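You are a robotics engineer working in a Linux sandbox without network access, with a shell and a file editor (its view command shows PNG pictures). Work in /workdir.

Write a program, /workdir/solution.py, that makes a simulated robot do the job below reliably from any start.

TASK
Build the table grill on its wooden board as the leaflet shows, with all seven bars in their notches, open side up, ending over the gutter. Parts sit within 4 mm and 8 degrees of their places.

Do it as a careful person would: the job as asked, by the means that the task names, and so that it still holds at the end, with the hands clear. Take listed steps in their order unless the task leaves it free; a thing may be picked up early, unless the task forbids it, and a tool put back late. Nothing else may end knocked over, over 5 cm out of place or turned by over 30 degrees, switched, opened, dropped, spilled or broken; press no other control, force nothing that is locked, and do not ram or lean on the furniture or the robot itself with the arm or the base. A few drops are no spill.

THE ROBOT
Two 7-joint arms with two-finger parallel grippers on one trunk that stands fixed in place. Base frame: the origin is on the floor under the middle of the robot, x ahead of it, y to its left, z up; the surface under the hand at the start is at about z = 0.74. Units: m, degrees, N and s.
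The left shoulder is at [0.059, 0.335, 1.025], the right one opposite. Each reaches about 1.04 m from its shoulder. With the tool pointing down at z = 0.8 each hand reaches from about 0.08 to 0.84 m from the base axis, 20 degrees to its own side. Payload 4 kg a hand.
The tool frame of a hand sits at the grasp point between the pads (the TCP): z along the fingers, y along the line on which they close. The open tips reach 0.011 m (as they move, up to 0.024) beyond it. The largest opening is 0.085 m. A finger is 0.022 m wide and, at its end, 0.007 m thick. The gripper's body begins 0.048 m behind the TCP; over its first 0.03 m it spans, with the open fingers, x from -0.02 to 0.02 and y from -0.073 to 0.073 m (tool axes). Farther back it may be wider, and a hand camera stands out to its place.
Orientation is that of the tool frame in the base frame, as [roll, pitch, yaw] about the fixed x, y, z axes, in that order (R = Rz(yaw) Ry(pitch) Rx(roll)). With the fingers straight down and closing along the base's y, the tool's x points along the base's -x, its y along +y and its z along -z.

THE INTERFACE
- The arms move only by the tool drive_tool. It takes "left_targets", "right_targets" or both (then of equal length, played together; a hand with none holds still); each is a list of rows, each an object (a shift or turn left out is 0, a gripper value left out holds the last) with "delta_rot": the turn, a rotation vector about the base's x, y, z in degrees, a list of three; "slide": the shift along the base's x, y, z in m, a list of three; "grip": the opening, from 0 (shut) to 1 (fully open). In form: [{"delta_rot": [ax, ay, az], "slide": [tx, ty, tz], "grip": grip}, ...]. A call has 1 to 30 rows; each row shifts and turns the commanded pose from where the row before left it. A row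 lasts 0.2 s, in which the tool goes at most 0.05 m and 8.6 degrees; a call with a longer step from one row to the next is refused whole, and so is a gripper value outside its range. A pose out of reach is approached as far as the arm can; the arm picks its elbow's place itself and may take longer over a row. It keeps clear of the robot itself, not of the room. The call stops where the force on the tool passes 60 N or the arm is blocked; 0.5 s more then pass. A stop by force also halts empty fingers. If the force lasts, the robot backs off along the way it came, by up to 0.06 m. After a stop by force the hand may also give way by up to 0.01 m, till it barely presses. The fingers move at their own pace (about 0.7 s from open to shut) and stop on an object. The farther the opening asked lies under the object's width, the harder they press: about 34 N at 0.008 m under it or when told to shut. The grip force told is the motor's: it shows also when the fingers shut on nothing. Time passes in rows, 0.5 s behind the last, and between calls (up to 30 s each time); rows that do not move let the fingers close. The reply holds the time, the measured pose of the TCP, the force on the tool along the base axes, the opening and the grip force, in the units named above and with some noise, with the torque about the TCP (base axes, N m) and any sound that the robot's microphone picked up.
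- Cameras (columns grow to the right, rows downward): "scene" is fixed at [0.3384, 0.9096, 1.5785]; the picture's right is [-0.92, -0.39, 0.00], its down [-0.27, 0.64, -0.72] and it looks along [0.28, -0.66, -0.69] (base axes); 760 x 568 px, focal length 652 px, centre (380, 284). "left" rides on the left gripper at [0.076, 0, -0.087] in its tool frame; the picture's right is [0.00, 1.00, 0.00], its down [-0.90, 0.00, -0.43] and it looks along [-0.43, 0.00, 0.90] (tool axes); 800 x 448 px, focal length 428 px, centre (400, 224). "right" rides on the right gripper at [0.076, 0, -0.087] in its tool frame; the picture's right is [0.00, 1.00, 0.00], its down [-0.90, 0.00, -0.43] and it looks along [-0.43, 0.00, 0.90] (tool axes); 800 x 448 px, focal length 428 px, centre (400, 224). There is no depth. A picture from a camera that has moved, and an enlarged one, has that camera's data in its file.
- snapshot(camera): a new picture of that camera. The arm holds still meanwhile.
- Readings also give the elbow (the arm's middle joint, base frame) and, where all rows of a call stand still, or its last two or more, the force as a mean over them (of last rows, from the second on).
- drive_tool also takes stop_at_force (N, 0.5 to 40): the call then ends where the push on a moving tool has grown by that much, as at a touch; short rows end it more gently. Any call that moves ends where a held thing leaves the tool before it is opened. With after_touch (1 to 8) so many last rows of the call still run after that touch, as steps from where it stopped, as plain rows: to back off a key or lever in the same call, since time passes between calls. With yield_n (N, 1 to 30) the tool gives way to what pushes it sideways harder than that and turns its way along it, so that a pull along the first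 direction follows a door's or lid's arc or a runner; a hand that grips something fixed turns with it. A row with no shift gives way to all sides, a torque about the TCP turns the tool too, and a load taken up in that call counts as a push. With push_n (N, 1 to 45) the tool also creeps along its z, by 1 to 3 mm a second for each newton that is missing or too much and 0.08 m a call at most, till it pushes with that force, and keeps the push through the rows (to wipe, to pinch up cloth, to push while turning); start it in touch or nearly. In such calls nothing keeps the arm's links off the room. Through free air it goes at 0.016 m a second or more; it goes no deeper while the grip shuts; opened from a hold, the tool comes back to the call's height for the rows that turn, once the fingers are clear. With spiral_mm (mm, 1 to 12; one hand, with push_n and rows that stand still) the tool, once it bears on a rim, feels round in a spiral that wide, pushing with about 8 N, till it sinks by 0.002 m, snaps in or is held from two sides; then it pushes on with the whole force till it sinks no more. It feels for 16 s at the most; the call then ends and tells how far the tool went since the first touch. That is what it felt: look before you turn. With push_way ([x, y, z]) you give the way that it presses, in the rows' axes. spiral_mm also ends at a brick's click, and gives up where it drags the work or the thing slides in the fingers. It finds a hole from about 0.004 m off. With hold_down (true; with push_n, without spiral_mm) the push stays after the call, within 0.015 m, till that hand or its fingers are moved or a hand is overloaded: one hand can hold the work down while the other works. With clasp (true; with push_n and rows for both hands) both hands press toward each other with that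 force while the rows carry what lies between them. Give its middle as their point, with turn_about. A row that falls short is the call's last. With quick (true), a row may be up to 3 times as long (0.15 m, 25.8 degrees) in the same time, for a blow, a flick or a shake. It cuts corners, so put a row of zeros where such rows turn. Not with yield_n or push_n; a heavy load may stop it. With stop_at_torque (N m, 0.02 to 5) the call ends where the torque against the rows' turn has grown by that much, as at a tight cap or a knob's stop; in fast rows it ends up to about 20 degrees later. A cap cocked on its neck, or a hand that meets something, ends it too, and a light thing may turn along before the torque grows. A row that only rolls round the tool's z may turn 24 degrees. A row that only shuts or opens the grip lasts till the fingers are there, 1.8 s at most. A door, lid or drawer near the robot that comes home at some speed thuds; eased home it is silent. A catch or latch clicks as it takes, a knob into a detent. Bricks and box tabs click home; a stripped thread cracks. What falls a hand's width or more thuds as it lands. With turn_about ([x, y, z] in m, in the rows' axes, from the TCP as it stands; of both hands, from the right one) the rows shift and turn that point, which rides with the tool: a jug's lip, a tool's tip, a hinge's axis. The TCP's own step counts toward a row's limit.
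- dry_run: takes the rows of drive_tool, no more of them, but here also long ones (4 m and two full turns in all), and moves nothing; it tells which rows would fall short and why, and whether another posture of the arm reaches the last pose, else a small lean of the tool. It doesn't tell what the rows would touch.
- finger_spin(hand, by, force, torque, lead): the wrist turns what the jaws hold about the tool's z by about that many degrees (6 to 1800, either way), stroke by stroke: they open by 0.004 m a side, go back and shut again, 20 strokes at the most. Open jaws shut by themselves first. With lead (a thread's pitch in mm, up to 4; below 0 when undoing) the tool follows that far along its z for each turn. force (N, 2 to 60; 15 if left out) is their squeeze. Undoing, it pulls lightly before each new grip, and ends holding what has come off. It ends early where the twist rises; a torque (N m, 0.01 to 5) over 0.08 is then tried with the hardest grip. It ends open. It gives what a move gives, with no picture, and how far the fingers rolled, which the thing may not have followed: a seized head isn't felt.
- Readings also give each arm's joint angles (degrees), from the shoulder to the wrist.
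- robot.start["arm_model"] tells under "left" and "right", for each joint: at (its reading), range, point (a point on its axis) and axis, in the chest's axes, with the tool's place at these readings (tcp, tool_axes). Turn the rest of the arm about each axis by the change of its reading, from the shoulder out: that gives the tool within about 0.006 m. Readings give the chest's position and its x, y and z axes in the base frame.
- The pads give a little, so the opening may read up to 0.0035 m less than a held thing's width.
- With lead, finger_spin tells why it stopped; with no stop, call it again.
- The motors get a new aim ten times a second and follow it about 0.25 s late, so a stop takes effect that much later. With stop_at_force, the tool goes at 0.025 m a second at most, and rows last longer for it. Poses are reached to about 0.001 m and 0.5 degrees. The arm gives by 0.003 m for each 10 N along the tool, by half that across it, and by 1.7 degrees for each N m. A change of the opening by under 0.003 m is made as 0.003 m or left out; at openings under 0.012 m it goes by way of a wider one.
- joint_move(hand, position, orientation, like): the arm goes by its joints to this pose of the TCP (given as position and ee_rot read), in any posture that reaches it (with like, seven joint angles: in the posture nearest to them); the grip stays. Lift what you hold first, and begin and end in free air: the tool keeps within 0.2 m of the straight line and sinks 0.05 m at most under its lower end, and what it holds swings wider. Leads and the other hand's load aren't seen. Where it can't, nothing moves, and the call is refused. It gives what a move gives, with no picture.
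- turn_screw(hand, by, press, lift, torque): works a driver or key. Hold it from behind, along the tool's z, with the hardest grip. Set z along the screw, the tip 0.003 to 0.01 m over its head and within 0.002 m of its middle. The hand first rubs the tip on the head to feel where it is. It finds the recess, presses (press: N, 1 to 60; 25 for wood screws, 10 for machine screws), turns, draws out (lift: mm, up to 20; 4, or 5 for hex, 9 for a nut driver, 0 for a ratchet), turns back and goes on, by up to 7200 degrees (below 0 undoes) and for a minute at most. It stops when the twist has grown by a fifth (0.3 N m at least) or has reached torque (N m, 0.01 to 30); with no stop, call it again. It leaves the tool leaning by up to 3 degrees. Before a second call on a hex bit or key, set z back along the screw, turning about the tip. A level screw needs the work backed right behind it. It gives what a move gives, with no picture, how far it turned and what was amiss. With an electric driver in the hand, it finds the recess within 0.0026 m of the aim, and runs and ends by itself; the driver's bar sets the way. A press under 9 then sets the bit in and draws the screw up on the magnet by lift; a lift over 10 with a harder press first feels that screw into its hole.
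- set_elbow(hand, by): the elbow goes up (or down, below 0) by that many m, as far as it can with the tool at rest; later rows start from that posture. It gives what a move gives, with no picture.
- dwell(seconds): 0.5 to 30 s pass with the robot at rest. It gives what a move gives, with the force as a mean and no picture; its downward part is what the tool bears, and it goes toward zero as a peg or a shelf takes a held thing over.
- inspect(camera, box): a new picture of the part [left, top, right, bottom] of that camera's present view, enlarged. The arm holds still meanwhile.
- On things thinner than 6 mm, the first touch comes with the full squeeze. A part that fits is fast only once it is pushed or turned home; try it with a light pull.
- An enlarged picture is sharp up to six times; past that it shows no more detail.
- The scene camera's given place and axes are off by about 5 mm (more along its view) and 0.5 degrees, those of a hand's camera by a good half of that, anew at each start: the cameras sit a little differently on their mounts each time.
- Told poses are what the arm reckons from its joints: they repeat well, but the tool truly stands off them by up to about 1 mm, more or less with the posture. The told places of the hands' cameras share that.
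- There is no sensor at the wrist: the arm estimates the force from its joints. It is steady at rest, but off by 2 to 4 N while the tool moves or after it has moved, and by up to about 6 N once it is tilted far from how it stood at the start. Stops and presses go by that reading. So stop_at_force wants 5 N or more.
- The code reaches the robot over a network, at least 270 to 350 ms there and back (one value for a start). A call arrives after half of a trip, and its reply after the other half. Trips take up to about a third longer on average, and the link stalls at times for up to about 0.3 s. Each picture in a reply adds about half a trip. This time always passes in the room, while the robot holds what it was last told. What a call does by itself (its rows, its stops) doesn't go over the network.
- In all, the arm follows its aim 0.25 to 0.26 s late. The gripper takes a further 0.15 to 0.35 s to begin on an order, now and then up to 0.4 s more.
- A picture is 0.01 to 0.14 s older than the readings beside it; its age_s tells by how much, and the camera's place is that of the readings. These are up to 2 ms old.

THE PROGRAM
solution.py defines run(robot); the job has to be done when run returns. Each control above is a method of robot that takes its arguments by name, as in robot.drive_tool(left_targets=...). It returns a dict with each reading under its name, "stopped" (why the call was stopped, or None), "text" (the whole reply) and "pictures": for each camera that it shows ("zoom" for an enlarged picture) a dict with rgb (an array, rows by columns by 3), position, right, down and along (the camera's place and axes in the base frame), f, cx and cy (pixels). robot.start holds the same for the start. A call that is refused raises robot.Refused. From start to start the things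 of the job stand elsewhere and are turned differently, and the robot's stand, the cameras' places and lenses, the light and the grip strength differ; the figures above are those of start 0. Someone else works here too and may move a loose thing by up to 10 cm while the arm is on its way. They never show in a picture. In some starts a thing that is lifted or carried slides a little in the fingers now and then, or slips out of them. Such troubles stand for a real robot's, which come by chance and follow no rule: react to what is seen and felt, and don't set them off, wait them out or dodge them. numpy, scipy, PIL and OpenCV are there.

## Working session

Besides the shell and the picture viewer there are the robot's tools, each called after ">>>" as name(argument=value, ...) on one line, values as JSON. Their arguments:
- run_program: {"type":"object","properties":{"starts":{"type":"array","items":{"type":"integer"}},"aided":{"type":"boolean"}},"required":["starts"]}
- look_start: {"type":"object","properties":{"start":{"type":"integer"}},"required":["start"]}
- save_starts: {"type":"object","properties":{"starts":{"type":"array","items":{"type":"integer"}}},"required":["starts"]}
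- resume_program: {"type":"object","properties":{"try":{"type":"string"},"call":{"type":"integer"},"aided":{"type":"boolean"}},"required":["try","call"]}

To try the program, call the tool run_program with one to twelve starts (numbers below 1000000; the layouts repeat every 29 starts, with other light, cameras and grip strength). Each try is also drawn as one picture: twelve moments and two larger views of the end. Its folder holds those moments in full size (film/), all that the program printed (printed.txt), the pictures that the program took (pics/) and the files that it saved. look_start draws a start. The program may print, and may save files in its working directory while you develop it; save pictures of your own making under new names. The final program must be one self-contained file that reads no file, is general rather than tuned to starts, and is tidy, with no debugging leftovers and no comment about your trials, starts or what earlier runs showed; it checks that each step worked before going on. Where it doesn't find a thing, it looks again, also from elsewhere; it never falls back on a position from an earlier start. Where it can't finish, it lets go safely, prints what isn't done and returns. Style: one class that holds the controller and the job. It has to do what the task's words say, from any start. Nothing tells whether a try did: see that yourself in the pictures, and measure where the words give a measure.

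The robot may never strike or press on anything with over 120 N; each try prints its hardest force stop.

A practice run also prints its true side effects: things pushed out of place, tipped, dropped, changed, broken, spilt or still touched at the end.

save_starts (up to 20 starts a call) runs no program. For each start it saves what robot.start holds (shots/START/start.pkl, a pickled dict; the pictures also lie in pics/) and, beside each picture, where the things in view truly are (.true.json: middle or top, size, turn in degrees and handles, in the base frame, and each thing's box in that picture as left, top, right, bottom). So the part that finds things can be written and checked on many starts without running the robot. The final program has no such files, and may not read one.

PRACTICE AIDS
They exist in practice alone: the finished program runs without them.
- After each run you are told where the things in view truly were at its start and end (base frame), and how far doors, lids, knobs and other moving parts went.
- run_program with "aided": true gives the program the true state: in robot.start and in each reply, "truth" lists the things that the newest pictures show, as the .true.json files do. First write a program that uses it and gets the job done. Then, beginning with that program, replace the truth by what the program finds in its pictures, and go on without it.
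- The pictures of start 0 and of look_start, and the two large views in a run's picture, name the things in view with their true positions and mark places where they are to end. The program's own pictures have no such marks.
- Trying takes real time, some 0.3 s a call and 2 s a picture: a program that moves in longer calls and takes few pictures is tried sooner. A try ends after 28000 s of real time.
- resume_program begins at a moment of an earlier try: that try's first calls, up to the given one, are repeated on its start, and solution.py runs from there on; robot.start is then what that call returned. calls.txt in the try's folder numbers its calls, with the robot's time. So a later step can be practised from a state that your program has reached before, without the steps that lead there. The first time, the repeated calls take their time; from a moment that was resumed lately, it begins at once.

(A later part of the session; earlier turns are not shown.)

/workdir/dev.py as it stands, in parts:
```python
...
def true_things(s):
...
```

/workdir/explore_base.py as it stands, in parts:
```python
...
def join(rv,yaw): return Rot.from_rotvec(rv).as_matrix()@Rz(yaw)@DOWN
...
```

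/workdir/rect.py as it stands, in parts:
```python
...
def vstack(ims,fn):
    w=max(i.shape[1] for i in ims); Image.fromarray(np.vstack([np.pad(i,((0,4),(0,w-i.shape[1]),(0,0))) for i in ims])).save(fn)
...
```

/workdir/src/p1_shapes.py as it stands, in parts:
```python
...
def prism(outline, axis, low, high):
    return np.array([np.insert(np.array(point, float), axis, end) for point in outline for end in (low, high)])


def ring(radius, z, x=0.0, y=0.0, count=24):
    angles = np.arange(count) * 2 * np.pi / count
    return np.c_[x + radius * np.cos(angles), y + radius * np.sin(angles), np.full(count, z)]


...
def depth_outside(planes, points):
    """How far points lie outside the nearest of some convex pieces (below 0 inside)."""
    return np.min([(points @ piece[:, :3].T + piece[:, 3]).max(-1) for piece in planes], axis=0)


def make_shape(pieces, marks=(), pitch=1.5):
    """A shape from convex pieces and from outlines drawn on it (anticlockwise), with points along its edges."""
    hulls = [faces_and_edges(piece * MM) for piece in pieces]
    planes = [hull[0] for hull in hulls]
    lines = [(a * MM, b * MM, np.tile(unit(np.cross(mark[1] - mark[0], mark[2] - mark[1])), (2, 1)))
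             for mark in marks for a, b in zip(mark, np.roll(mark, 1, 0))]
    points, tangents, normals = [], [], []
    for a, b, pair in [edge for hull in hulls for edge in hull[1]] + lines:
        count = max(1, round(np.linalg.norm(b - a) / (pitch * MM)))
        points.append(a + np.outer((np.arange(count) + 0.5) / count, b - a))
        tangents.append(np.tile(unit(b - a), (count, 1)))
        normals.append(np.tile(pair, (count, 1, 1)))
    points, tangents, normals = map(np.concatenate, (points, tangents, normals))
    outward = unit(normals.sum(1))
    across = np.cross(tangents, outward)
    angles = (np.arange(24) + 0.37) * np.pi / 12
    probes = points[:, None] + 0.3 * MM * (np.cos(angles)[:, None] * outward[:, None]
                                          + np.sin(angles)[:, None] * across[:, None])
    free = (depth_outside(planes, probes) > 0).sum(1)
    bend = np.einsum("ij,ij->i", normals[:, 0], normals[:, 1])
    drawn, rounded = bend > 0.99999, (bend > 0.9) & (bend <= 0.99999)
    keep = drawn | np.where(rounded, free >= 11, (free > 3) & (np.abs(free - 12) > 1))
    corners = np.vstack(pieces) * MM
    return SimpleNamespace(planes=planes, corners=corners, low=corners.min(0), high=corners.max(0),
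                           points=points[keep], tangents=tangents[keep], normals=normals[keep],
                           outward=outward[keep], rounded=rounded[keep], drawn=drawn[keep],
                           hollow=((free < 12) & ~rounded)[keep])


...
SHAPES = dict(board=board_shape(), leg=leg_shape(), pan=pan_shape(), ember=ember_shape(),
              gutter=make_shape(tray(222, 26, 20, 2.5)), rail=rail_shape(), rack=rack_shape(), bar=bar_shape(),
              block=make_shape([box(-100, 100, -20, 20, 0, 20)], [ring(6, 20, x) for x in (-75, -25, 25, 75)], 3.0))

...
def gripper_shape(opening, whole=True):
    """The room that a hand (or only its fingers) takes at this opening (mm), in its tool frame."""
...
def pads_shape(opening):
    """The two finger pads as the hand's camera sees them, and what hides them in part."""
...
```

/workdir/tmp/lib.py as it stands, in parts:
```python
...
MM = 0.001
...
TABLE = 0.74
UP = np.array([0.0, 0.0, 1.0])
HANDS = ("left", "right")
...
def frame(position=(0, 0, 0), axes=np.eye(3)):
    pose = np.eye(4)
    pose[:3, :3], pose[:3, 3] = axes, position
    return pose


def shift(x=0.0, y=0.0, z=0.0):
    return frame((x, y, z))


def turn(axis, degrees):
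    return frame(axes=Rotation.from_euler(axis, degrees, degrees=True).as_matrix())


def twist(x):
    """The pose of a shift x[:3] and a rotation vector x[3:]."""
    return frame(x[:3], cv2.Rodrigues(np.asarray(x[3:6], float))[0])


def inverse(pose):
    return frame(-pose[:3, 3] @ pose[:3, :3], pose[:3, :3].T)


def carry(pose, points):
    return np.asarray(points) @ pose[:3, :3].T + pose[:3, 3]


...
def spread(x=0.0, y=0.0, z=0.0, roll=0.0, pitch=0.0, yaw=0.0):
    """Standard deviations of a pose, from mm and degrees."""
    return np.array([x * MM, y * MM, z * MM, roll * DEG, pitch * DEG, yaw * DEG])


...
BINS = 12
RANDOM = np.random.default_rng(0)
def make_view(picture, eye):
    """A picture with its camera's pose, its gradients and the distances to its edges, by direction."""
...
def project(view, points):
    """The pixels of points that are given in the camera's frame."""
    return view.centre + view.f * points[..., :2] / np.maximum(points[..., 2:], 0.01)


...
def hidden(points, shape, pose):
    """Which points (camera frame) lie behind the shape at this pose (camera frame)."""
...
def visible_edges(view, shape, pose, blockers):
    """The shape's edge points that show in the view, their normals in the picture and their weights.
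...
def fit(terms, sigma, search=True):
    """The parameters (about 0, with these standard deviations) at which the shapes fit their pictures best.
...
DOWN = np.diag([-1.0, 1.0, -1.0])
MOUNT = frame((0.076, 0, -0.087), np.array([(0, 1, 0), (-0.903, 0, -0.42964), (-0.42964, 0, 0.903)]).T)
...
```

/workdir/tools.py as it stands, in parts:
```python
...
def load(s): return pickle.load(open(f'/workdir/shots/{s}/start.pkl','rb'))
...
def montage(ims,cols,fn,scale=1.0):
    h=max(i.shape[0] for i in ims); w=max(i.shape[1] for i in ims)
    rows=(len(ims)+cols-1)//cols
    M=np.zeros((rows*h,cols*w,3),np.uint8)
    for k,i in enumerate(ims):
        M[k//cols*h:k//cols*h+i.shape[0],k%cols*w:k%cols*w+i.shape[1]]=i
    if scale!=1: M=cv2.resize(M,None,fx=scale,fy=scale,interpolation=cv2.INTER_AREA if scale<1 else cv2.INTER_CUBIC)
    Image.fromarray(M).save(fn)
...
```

```bash
cd /workdir && python3 - <<'E'
p='src/p1_shapes.py'; s=open(p).read()
s=s.replace('''[ring(6, 20, x) for x in (-75, -25, 25, 75)], 3.0))''','''[ring(5.4, 20, x) for x in (-75, -25, 25, 75)], 2.0),
              leaflet=make_shape([prism([(0, 0), (0, 3), (152, 262), (152, 0)], 0, -215, 215)], pitch=4.0))''')
open(p,'w').write(s)
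E
cat > src/p3_find.py <<'E'


# ---------------------------------------------------------------- finding things on the table

CELL = 0.002
GRID_X, GRID_Y = np.arange(0.26, 1.1, CELL), np.arange(-0.74, 0.82, CELL)
GREY, WARM, ODD, WHITE = range(BINS, BINS + 4)
COLOURS = dict(board=WARM, pan=GREY, leaflet=WHITE, ember=ODD, gutter=ODD, rail=GREY, bar=GREY, leg=GREY)


def ramp(value, low, high):
    return np.clip((value - low) / (high - low), 0, 1)


def colour_maps(view):
    """For each pixel how grey it is, how much warmer than the table, how unlike the table and how white."""
    smooth = cv2.GaussianBlur(view.rgb.astype(np.float32), (0, 0), 1.0)
    warmth, light = np.log((smooth[..., 0] + 14) / (smooth[..., 2] + 14)), smooth[..., 1]
    wood = (light > np.median(light)) & (warmth > 0.2)
    warmth, light = (image / np.median(image[wood] if wood.any() else image) for image in (warmth, light))
    grey, warm = ramp(warmth, 0.75, 0.45), ramp(warmth, 1.25, 1.6)
    return [grey, warm, np.max([grey, warm, ramp(light, 0.6, 0.35)], 0), grey * ramp(light, 0.6, 0.9)]


def clue_maps(view):
    """The view's nearness to edges (by direction, less what clutter gives) and its colours, and where it is clear."""
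    nearness = np.exp(-0.5 * (np.arange(256, dtype=np.float32) / 8) ** 2)
    edges = 0.4 * nearness[view.distances[0]] + 0.6 * nearness[view.distances[1]]
    maps = [np.clip(image - 0.7 * cv2.blur(image, (41, 41)), 0, 1) for image in edges] + colour_maps(view)
    clear = np.ones(view.rgb.shape[:2], np.uint8)
    for shape, pose in view.blockers:
        for piece in shape.pieces:
            points = carry(inverse(view.eye) @ pose, piece)
            if points[:, 2].min() > 0.02:
                cv2.fillConvexPoly(clear, cv2.convexHull(project(view, points).astype(np.int32)), 0)
    clear[[0, -1]] = clear[:, [0, -1]] = 0
    return (255 * np.array(maps)).astype(np.uint8), cv2.erode(clear, np.ones((5, 5), np.uint8))


def clues_at(views, height):
    """The views' clues, brought to the level plane at this height and averaged: [kind of clue, x, y]."""
    total = np.zeros((BINS + 4, len(GRID_X), len(GRID_Y)), np.uint16)
    seen = np.zeros(total.shape[1:], np.float32)
    angles = np.arange(BINS) * np.pi / BINS
    for view in views:
        back = inverse(view.eye)
        points = carry(back, np.stack(np.broadcast_arrays(GRID_X[::8, None], GRID_Y[::8], height), -1))
        rough = project(view, points)
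        inside = np.argwhere(((rough > -40) & (rough < view.size + 40)).all(-1))
        if not len(inside):
            continue
        area = tuple(slice(8 * low, 8 * high + 1) for low, high in zip(inside.min(0), inside.max(0)))
        points = carry(back, np.stack(np.broadcast_arrays(GRID_X[area[0], None], GRID_Y[area[1]], height), -1))
        column, row = np.moveaxis(np.rint(project(view, points)).clip(0, view.size - 1).astype(np.int32), -1, 0)
        maps, clear = view.clues
        weight = clear[row, column]
        flat, slope = row * view.size[0] + column, (points[::8, ::8, :2] / points[::8, ::8, 2:]).astype(np.float32)
        for k, way in enumerate(np.c_[-np.sin(angles), np.cos(angles), 0 * angles] @ back[:3, :3].T):
            along = way[:2] - slope * way[2]
            bins = np.rint(np.arctan2(-along[..., 0], along[..., 1]) / np.pi * BINS).astype(np.int32) % BINS
            bins = cv2.resize(bins, flat.shape[::-1], interpolation=cv2.INTER_NEAREST)
            total[(k,) + area] += maps.ravel()[bins * clear.size + flat] * weight
        total[(slice(BINS, None),) + area] += maps[BINS:, row, column] * weight
        seen[area] += weight
    return (total / (seen + 0.3)).astype(np.uint8)


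def resting(kind, axes):
    """The shape's pose when it lies on the table's origin with these axes."""
    return shift(z=TABLE - carry(axes, SHAPES[kind].corners)[:, 2].min()) @ axes


def template(shape, pose):
    """What the shape shows from above: points on its edges with their directions, and points on its top."""
    eye = frame((0, 0, 3), DOWN)
    above = SimpleNamespace(eye=eye, f=1000, centre=np.zeros(2) + 500, size=np.zeros(2) + 1000, blockers=[])
    index, _, weights = visible_edges(above, shape, inverse(eye) @ pose, [])
    ways = shape.tangents[index] @ pose[:3, :3].T
    angles = np.arctan2(-ways[:, 0], ways[:, 1])
    bins = np.rint(angles / np.pi * BINS).astype(int) % BINS
    chance = weights ** 2 / np.sqrt(np.bincount(bins, weights ** 2)[bins] + 10)
    pick = np.searchsorted(np.cumsum(chance), (np.arange(72) + 0.5) / 72 * chance.sum())
    inner = RANDOM.uniform(shape.low, shape.high, (6000, 3))
    inner = carry(pose, inner[depth_outside(shape.planes, inner) < 0])
    top = inner[~hidden(carry(inverse(eye), inner + 3 * MM * UP), shape, inverse(eye) @ pose)]
    return carry(pose, shape.points[index[pick]]), angles[pick], top[:24]


def candidates(clues, kind, pose, yaws, count):
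    """The poses, turned and shifted over the table, at which the clues speak most for the thing."""
    points, angles, top = template(SHAPES[kind], pose)
    margin = int(np.linalg.norm(np.vstack([points, top])[:, :2], axis=1).max() / CELL) + 2
    best, best_yaw = (np.zeros((len(GRID_X), len(GRID_Y)), np.float32) for _ in range(2))

    def gather(spots, channels, yaw):
        total = np.zeros(np.add(best.shape, 2 * margin), np.uint16)
        for (i, j), z, channel in zip(margin - np.rint(carry(turn("z", yaw), spots)[:, :2] / CELL).astype(int),
                                      spots[:, 2], channels):
            total[i:i + len(GRID_X), j:j + len(GRID_Y)] += clues(z)[channel]
        return total[margin:-margin, margin:-margin] / np.float32(255 * len(spots))

    for yaw in yaws:
        score = gather(points, np.rint((angles / np.pi + yaw / 180) * BINS).astype(int) % BINS, yaw)
        if kind in COLOURS:
            score *= 0.15 + gather(top, [COLOURS[kind]] * len(top), yaw)
        best_yaw[score > best] = yaw
        np.maximum(best, score, out=best)
    peaks = np.argwhere((best == cv2.dilate(best, np.ones((9, 9), np.uint8))) & (best > 0.02))
    peaks = peaks[np.argsort(-best[tuple(peaks.T)])[:count]]
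    return [(best[i, j], shift(GRID_X[i], GRID_Y[j]) @ turn("z", best_yaw[i, j]) @ pose) for i, j in peaks]
E
python3 - <<'E'
p='/workdir/src/p1_shapes.py'; s=open(p).read()
s=s.replace("return SimpleNamespace(planes=planes, corners=corners, low=corners.min(0), high=corners.max(0),\n","return SimpleNamespace(planes=planes, pieces=[piece * MM for piece in pieces],\n                           corners=corners, low=corners.min(0), high=corners.max(0),\n")
open(p,'w').write(s)
E
cat >> dev.py <<'E'
def survey_views(run,tags=('start','survey')):
    L=pickle.load(open(f'/workdir/runs/{run}/views.pkl','rb')); out=[]
    for h in HANDS:
        Vs=[v for v in L if v['h']==h and v['tag'] in tags]; views=[make_view(v,MOUNT) for v in Vs]; P=np.eye(4)
        for search in (True,False):
            terms=[(v,pads_shape(round(w['w'],1))[0],lambda x:inverse(MOUNT)@P@twist(x),[(pads_shape(round(w['w'],1))[1],P)]) for v,w in zip(views[:3 if search else 9],Vs)]
            P=P@twist(fit(terms,spread(4,3,4,.2,.15,.2),search)[0])
        for v,w in zip(views,Vs): v.eye=w['tool']@inverse(P)@MOUNT; v.blockers=[(gripper_shape(round(w['w']),False),w['tool'])]; v.hand=h; v.tool=w['tool']
        out+=views
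    return out
E
cat > tmp/t1.py <<'E'
from dev import *
import sys
for s in (5,0,9):
    views=survey_views(f'006_start{s}'); t=time.time()
    for v in views: v.clues=clue_maps(v)
    lev=lru_cache(None)(lambda k:clues_at(views,TABLE+0.004*k)); clues=lambda z:lev(round((z-TABLE)/0.004))
    TT=true_things(s)
    for kind,pose,yaws,n in [('board',resting('board',np.eye(4)),np.arange(0,180,3),2),('pan',resting('pan',np.eye(4)),np.arange(0,360,3),2),('ember',resting('ember',np.eye(4)),np.arange(0,180,3),2),('gutter',resting('gutter',np.eye(4)),np.arange(0,180,3),3),('block',resting('block',np.eye(4)),np.arange(0,180,3),3),('rail',shift(z=.748),np.arange(0,180,2),4),('bar',resting('bar',np.eye(4)),np.arange(0,180,3),10),('leg',resting('leg',np.eye(4)),[0],7),('leg',resting('leg',turn('y',90)),np.arange(0,180,10),3)]:
        C=candidates(clues,kind,pose,yaws,n)
        d=lambda P:min([np.linalg.norm((P-T)[:3,3]) for k,T in TT if k==kind]+[.999])*1000
        print(s,kind,' '.join('%.2f(%d)'%(q,d(P)) for q,P in C),'t %.1f'%(time.time()-t),lev.cache_info().currsize)
    if s==5:
        c=clues(0.756); montage([np.dstack([c[GREY],c[WARM],c[WHITE]])[::-1,::-1],np.dstack([c[0],c[6],c[:BINS].max(0)])[::-1,::-1]],1,'tmp/m1.png',1.6)
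E
./py tmp/t1.py
```

```text
5 board 0.47(1) 0.22(61) t 1.1 2
5 pan 0.26(0) 0.14(18) t 2.6 8
5 ember 0.30(3) 0.26(33) t 3.0 8
5 gutter 0.40(2) 0.30(250) 0.29(250) t 3.5 9
5 block 0.48(999) 0.33(999) 0.31(999) t 3.7 9
5 rail 0.35(766) 0.30(202) 0.30(213) 0.30(165) t 4.8 13
5 bar 0.28(294) 0.27(290) 0.27(300) 0.27(305) 0.27(313) 0.25(320) 0.25(326) 0.24(1) 0.24(334) 0.24(347) t 5.3 14
5 leg 0.37(1) 0.37(1) 0.31(1) 0.23(224) 0.22(223) 0.19(221) 0.18(227) t 5.6 17
5 leg 0.27(244) 0.25(1) 0.24(251) t 5.8 17
0 board 0.56(1) 0.21(63) t 0.9 2
0 pan 0.33(1) 0.15(47) t 2.6 10
0 ember 0.42(0) 0.34(16) t 2.9 10
0 gutter 0.50(0) 0.40(708) 0.37(15) t 3.4 11
0 block 0.56(999) 0.40(999) 0.38(999) t 3.7 11
0 rail 0.33(367) 0.29(349) 0.26(415) 0.25(295) t 4.5 13
0 bar 0.41(1) 0.31(49) 0.29(63) 0.25(310) 0.25(374) 0.25(87) 0.24(308) 0.24(365) 0.24(97) 0.24(310) t 4.9 14
0 leg 0.50(0) 0.48(1) 0.45(0) 0.38(1) 0.26(450) 0.26(447) 0.25(426) t 5.3 17
0 leg 0.28(439) 0.28(437) 0.26(435) t 5.4 17
9 board 0.54(1) 0.23(61) t 0.9 2
9 pan 0.30(1) 0.14(27) t 2.4 9
9 ember 0.39(1) 0.31(16) t 2.8 9
9 gutter 0.53(0) 0.40(795) 0.39(793) t 3.3 10
9 block 0.63(999) 0.45(999) 0.44(999) t 3.6 10
9 rail 0.34(2) 0.32(677) 0.31(0) 0.29(504) t 4.7 14
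9 bar 0.30(203) 0.28(458) 0.28(251) 0.28(225) 0.27(412) 0.27(263) 0.27(275) 0.27(289) 0.27(373) 0.27(393) t 5.3 15
9 leg 0.55(0) 0.46(1) 0.42(0) 0.41(1) 0.29(501) 0.28(483) 0.27(490) t 5.7 18
9 leg 0.28(432) 0.25(408) 0.25(439) t 5.9 18
```

View /workdir/tmp/m1.png

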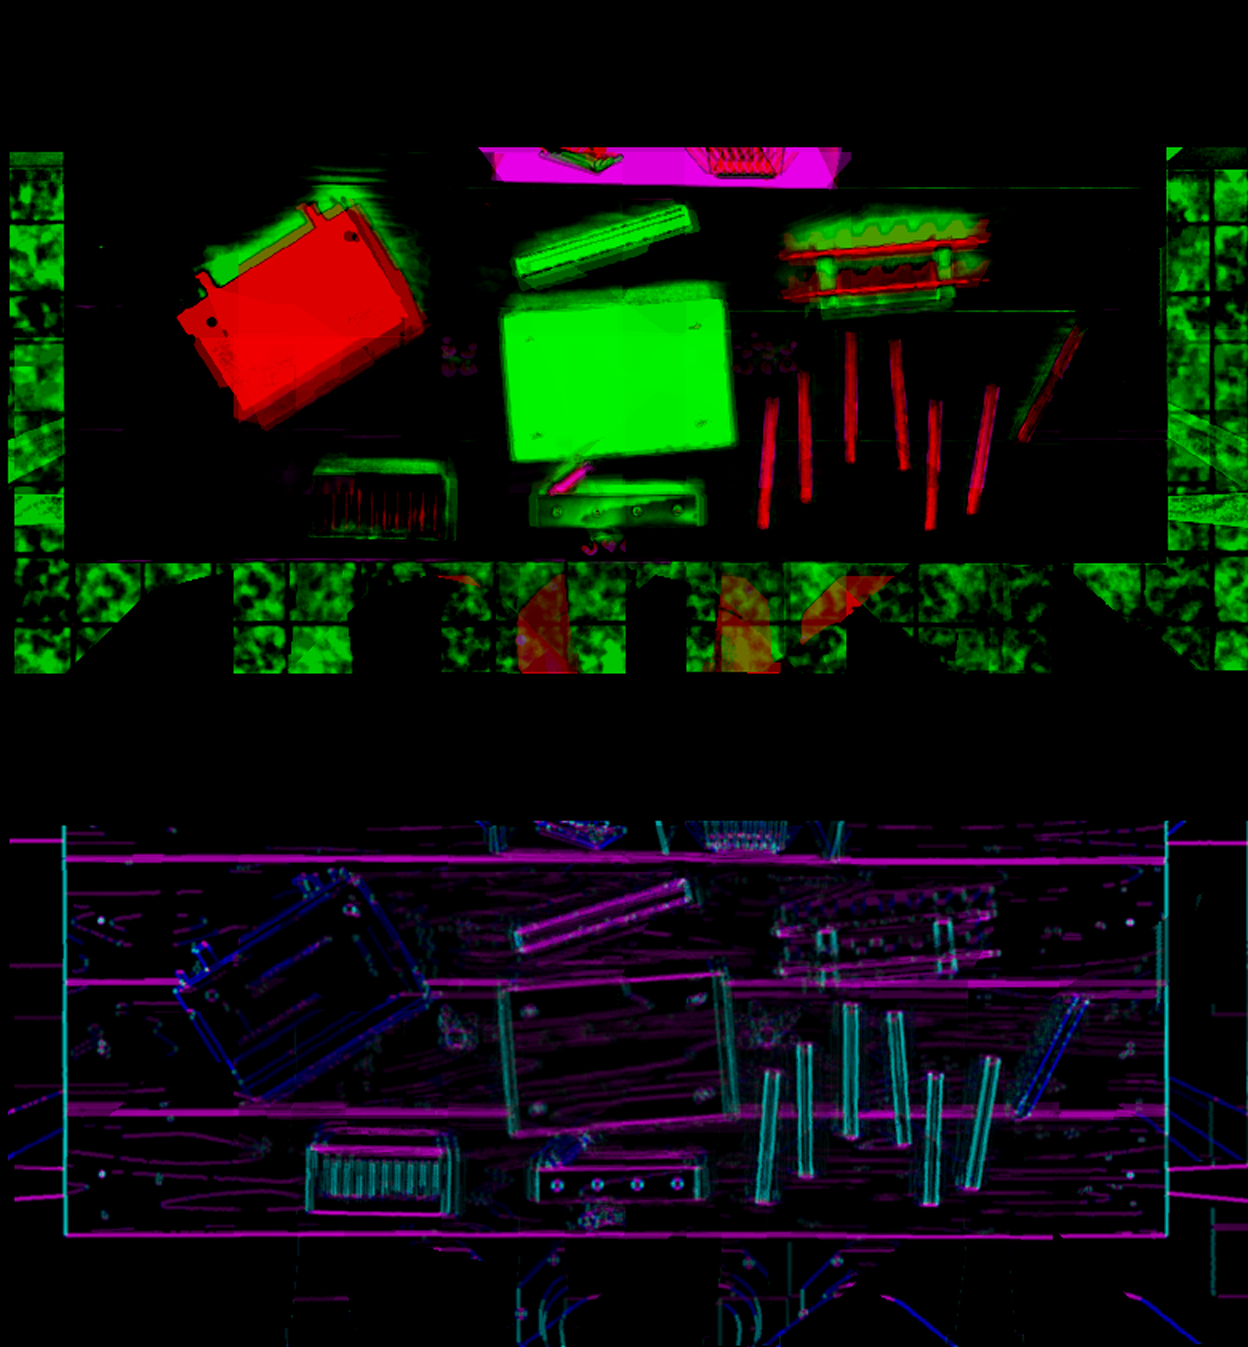

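```bash
cd /workdir && ls -la . src tmp | head -100
```

```text
.:
total 80
drwxr-xr-x  9 agent agent  4096 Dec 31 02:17 .
drwxr-xr-x 22 root  root   4096 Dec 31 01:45 ..
-rw-r--r--  1 agent agent  2487 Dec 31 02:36 dev.py
-rw-r--r--  1 agent agent  3601 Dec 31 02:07 devcal.py
-rw-r--r--  1 agent agent  3741 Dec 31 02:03 explore_base.py
drwxr-xr-x  2 agent agent  4096 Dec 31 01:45 pics
-rwxr-xr-x  1 agent agent    75 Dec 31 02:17 py
-rw-r--r--  1 agent agent  1461 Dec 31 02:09 rect.py
drwxr-xr-x 18 agent agent  4096 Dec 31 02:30 runs
drwxr-xr-x 17 agent agent  4096 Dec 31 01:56 shots
-rw-r--r--  1 agent agent 13984 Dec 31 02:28 solution.py
drwxr-xr-x  2 agent agent  4096 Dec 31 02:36 src
drwxr-xr-x  3 agent agent  4096 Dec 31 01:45 start0
drwxr-xr-x  2 agent agent  4096 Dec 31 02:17 t
drwxr-xr-x  2 agent agent  4096 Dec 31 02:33 tmp
-rw-r--r--  1 agent agent  1213 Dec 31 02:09 tools.py

src:
total 48
drwxr-xr-x 2 agent agent  4096 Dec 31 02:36 .
drwxr-xr-x 9 agent agent  4096 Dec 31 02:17 ..
-rw-r--r-- 1 agent agent  1968 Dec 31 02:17 p0_head.py
-rw-r--r-- 1 agent agent  8513 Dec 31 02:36 p1_shapes.py
-rw-r--r-- 1 agent agent 10585 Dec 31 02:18 p2_vision.py
-rw-r--r-- 1 agent agent  6216 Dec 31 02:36 p3_find.py
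-rw-r--r-- 1 agent agent  1591 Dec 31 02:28 p4_arms.py

tmp:
total 104428
drwxr-xr-x 2 agent agent     4096 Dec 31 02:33 .
drwxr-xr-x 9 agent agent     4096 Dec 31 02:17 ..
-rw-r--r-- 1 agent agent     2260 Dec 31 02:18 cal.pkl
-rw-r--r-- 1 agent agent     2132 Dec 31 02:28 exp_survey.py
-rw-r--r-- 1 agent agent 66700351 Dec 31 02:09 geo0.pkl
-rw-r--r-- 1 agent agent 36577646 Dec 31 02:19 geo13.pkl
-rw-r--r-- 1 agent agent    28873 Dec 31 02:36 lib.py
-rw-r--r-- 1 agent agent   752584 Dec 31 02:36 m1.png
-rw-r--r-- 1 agent agent  2800284 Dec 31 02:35 m2.png
-rw-r--r-- 1 agent agent     1153 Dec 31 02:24 padm.py
-rw-r--r-- 1 agent agent      278 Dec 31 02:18 pose_bar.pkl
-rw-r--r-- 1 agent agent      278 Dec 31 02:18 pose_board.pkl
-rw-r--r-- 1 agent agent      278 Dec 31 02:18 pose_ember.pkl
-rw-r--r-- 1 agent agent      278 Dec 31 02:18 pose_gutter.pkl
-rw-r--r-- 1 agent agent      278 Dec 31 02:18 pose_leg.pkl
-rw-r--r-- 1 agent agent      278 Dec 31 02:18 pose_pan.pkl
-rw-r--r-- 1 agent agent      278 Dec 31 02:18 pose_rail.pkl
-rw-r--r-- 1 agent agent     1206 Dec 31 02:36 t1.py
-rw-r--r-- 1 agent agent     2168 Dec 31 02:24 t2.py
-rw-r--r-- 1 agent agent      865 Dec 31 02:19 t3.py
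```

```bash
cd /workdir && cat src/p0_head.py src/p1_shapes.py
```

```text
"""Builds the table grill: legs, fire pan, ember pan, gutter, rails and bars, in the leaflet's order.

Every part is known by its shape. The hand cameras find the parts by colour and fit the shapes to
the pictures' edges, on the table, in the hand and in their seats. Poses are 4 x 4 matrices in the
base frame (m); shapes are given in mm.
"""
import itertools
from functools import lru_cache
from types import SimpleNamespace

import cv2
import numpy as np
from scipy.spatial import ConvexHull
from scipy.spatial.transform import Rotation

MM = 0.001
DEG = np.pi / 180
TABLE = 0.74
UP = np.array([0.0, 0.0, 1.0])
HANDS = ("left", "right")


# ---------------------------------------------------------------- poses

def frame(position=(0, 0, 0), axes=np.eye(3)):
    pose = np.eye(4)
    pose[:3, :3], pose[:3, 3] = axes, position
    return pose


def shift(x=0.0, y=0.0, z=0.0):
    return frame((x, y, z))


def turn(axis, degrees):
    return frame(axes=Rotation.from_euler(axis, degrees, degrees=True).as_matrix())


def twist(x):
    """The pose of a shift x[:3] and a rotation vector x[3:]."""
    return frame(x[:3], cv2.Rodrigues(np.asarray(x[3:6], float))[0])


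def inverse(pose):
    return frame(-pose[:3, 3] @ pose[:3, :3], pose[:3, :3].T)


def carry(pose, points):
    return np.asarray(points) @ pose[:3, :3].T + pose[:3, 3]


def unit(vector):
    vector = np.asarray(vector, float)
    return vector / np.maximum(np.linalg.norm(vector, axis=-1, keepdims=True), 1e-12)


def heading(pose):
    return np.degrees(np.arctan2(pose[1, 0], pose[0, 0]))


def rotation_between(a, b):
    """The rotation vector (degrees, base axes) that turns pose a into pose b."""
    return Rotation.from_matrix(b[:3, :3] @ a[:3, :3].T).as_rotvec(degrees=True)


def spread(x=0.0, y=0.0, z=0.0, roll=0.0, pitch=0.0, yaw=0.0):
    """Standard deviations of a pose, from mm and degrees."""
    return np.array([x * MM, y * MM, z * MM, roll * DEG, pitch * DEG, yaw * DEG])


# ---------------------------------------------------------------- shapes

def box(x0, x1, y0, y1, z0, z1):
    return np.array(list(itertools.product((x0, x1), (y0, y1), (z0, z1))), float)


def prism(outline, axis, low, high):
    return np.array([np.insert(np.array(point, float), axis, end) for point in outline for end in (low, high)])


def ring(radius, z, x=0.0, y=0.0, count=24):
    angles = np.arange(count) * 2 * np.pi / count
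    return np.c_[x + radius * np.cos(angles), y + radius * np.sin(angles), np.full(count, z)]


def lathe(*profile):
    return np.vstack([ring(radius, z) for radius, z in profile])


def mirrored(pieces, axis):
    return pieces + [piece * np.where(np.arange(3) == axis, -1, 1) for piece in pieces]


def tray(length, width, height, wall):
    """An open box with cut corners, as its floor and walls."""
    x, y, cut = length / 2, width / 2, 1.5
    side = prism([(-x + cut, y), (x - cut, y), (x, y - cut), (x, y - wall), (-x, y - wall), (-x, y - cut)],
                 2, 0, height)
    end = box(x - wall, x, wall - y, y - wall, 0, height)
    return [box(wall - x, x - wall, wall - y, y - wall, 0, wall)] + mirrored([side], 1) + mirrored([end], 0)


def faces_and_edges(corners):
    """The planes of a convex piece, and its edges as (start, end, the two faces' normals)."""
    hull = ConvexHull(corners)
    planes = hull.equations
    edges = []
    for i, neighbours in enumerate(hull.neighbors):
        for j in neighbours[neighbours > i]:
            if planes[i, :3] @ planes[j, :3] < 0.9999:
                a, b = corners[np.intersect1d(hull.simplices[i], hull.simplices[j])]
                edges.append((a, b, planes[[i, j], :3]))
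    return planes[np.unique(planes.round(5) + 0.0, axis=0, return_index=True)[1]], edges


def depth_outside(planes, points):
    """How far points lie outside the nearest of some convex pieces (below 0 inside)."""
    return np.min([(points @ piece[:, :3].T + piece[:, 3]).max(-1) for piece in planes], axis=0)


def make_shape(pieces, marks=(), pitch=1.5):
    """A shape from convex pieces and from outlines drawn on it (anticlockwise), with points along its edges."""
    hulls = [faces_and_edges(piece * MM) for piece in pieces]
    planes = [hull[0] for hull in hulls]
    lines = [(a * MM, b * MM, np.tile(unit(np.cross(mark[1] - mark[0], mark[2] - mark[1])), (2, 1)))
             for mark in marks for a, b in zip(mark, np.roll(mark, 1, 0))]
    points, tangents, normals = [], [], []
    for a, b, pair in [edge for hull in hulls for edge in hull[1]] + lines:
        count = max(1, round(np.linalg.norm(b - a) / (pitch * MM)))
        points.append(a + np.outer((np.arange(count) + 0.5) / count, b - a))
        tangents.append(np.tile(unit(b - a), (count, 1)))
        normals.append(np.tile(pair, (count, 1, 1)))
    points, tangents, normals = map(np.concatenate, (points, tangents, normals))
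    outward = unit(normals.sum(1))
    across = np.cross(tangents, outward)
    angles = (np.arange(24) + 0.37) * np.pi / 12
    probes = points[:, None] + 0.3 * MM * (np.cos(angles)[:, None] * outward[:, None]
                                          + np.sin(angles)[:, None] * across[:, None])
    free = (depth_outside(planes, probes) > 0).sum(1)
    bend = np.einsum("ij,ij->i", normals[:, 0], normals[:, 1])
    drawn, rounded = bend > 0.99999, (bend > 0.9) & (bend <= 0.99999)
    keep = drawn | np.where(rounded, free >= 11, (free > 3) & (np.abs(free - 12) > 1))
    corners = np.vstack(pieces) * MM
    return SimpleNamespace(planes=planes, pieces=[piece * MM for piece in pieces],
                           corners=corners, low=corners.min(0), high=corners.max(0),
                           points=points[keep], tangents=tangents[keep], normals=normals[keep],
                           outward=outward[keep], rounded=rounded[keep], drawn=drawn[keep],
                           hollow=((free < 12) & ~rounded)[keep])


HOLES = [(x, y) for x in (-105, 105) for y in (-60, 60)]
NOTCHES = [33 * k for k in range(-3, 4)]


def board_shape():
    return make_shape([box(-135, 135, -90, 90, 0, 24)], [ring(5.4, 24, x, y) for x, y in HOLES], 2.0)


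def leg_shape():
    pin = lathe((5, 20), (5, 30.8), (3.8, 32))
    return make_shape([lathe((8.5, -20), (9.5, -19), (9.5, 19), (8.5, 20))] + mirrored([pin], 2))


def pan_shape():
    """The fire pan: its back wall lies towards +y, the gutter's hooks towards -y."""
    outlines = [[(-77, 36), (-51.5, 36), (-51.5, 44), (-53.5, 48), (-77, 48)],
                [(-46.5, 36), (46.5, 36), (46.5, 44), (44.5, 48), (-44.5, 48), (-46.5, 44)],
                [(77, 36), (51.5, 36), (51.5, 44), (53.5, 48), (77, 48)]]
    side = [prism(outline, 0, 122, 125) for outline in outlines] + [
        box(122, 125, -77, 77, 0, 36), box(87, 90, -30, 30, 3, 8), box(72, 88, -109, -80, 22, 25),
        box(72, 88, -112, -109, 22, 36), box(113, 116, -100, -80, 24, 37)]
    pieces = [box(-122, 122, -77, 77, 0, 3), box(-125, 125, 77, 80, 0, 80), box(-125, 125, -80, -77, 0, 48)]
    return make_shape(pieces + mirrored(side, 0) + mirrored([box(-60, 60, 44, 47, 3, 8)], 1),
                      [ring(6, 3, x, y) for x, y in HOLES], 2.0)


def ember_shape():
    stripes = [np.array([(x - 2, -26, 3), (x + 2, -26, 3), (x + 2, 26, 3), (x - 2, 26, 3)], float)
               for x in 16.5 * np.arange(-4, 5)]
    return make_shape(tray(170, 84, 24, 3), stripes, 2.0)


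def rail_shape():
    body = prism([(-118, 0), (118, 0), (121, 4), (121, 26), (-121, 26), (-121, 4)], 1, -2, 2)
    teeth = [prism([(x + 4.5, 26), (x + 28.5, 26), (x + 22.5, 35), (x + 10.5, 35)], 1, -2, 2) for x in NOTCHES[:-1]]
    end = [prism([(103.5, 26), (121, 26), (121, 35), (109.5, 35)], 1, -2, 2), box(121, 132, -2, 2, 8, 20)]
    return make_shape([body] + teeth + mirrored(end, 0), pitch=1.2)


def rack_shape():
    posts = [box(62, 78, -21, 21, 8, 24)] + mirrored([box(62, 78, 27, 41, 8, 24)], 1)
    return make_shape([box(-80, 80, -42, 42, 0, 8)] + mirrored(posts, 0), pitch=3.0)


def bar_shape():
    side = [prism([(4, 0), (8, 6), (6, 6.6), (3.2, 2)], 0, -82, 82),
            prism([(8, 6), (8, 16), (6, 16), (6, 6.6)], 0, -82, 82)]
    return make_shape([prism([(-4, 0), (4, 0), (3.2, 2), (-3.2, 2)], 0, -82, 82)] + mirrored(side, 1), pitch=1.2)


SHAPES = dict(board=board_shape(), leg=leg_shape(), pan=pan_shape(), ember=ember_shape(),
              gutter=make_shape(tray(222, 26, 20, 2.5)), rail=rail_shape(), rack=rack_shape(), bar=bar_shape(),
              block=make_shape([box(-100, 100, -20, 20, 0, 20)], [ring(5.4, 20, x) for x in (-75, -25, 25, 75)], 2.0),
              leaflet=make_shape([prism([(0, 0), (0, 3), (152, 262), (152, 0)], 0, -215, 215)], pitch=4.0))



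def tip_reach(opening):
    """How far (mm) the fingertips lie beyond the TCP at this opening (mm)."""
    return np.sqrt(57.5 ** 2 - (opening / 2 - 5.7) ** 2) - 33


@lru_cache(None)
def gripper_shape(opening, whole=True):
    """The room that a hand (or only its fingers) takes at this opening (mm), in its tool frame."""
    y, tip = opening / 2, tip_reach(opening)
    knuckle = prism([(y + 2, tip - 6), (y + 10, tip - 6), (y + 13, tip - 10), (y + 31.5, tip - 48), (y + 2, tip - 48)],
                    0, -8, 8)
    wide = min(y + 42, 73)
    links = prism([(y + 2, tip - 38), (y + 14, tip - 38), (y + 32, tip - 46), (wide, -66), (wide, -90), (8, -90),
                   (8, -70)], 0, -20, 20)
    body = [box(-36, 36, -42, 42, -100, -70), box(-59, -30, -18, 18, -122, -82), box(36, 98, -24, 24, -116, -82),
            box(30, 78, -46, 46, -200, -134), np.vstack([ring(50, -100, count=8), ring(50, -350, count=8)])]
    return make_shape(mirrored([box(-11, 11, y, y + 8, tip - 37.5, tip), knuckle, links], 1) + body * whole, pitch=4.0)


@lru_cache(None)
def pads_shape(opening):
    """The two finger pads as the hand's camera sees them, and what hides them in part."""
    y, tip = opening / 2 + 0.1, tip_reach(opening)
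    outline = [(11, tip - 37.2)] + [(7 + 4 * np.cos(a), tip - 4 + 4 * np.sin(a)) for a in np.linspace(0, np.pi / 2, 5)]
    plate = prism(outline + [(-x, z) for x, z in outline], 1, y, y + 6.6)
    backs = [np.array([(11, a, tip - 37.2), (11, b, tip - 37.2), (11, b, tip - 4), (11, a, tip - 4)])
             for a, b in ((y + 1.45, y + 6.6), (-y - 6.6, -y - 1.45))]
    cover = [box(-7, 7, y + 1.5, y + 13, tip - 50, tip - 6), box(-20, 20, y + 1, y + 32, tip - 60, tip - 38.5)]
    return make_shape(mirrored([plate], 1), backs, 1.0), make_shape(mirrored(cover, 1), pitch=9.0)
```

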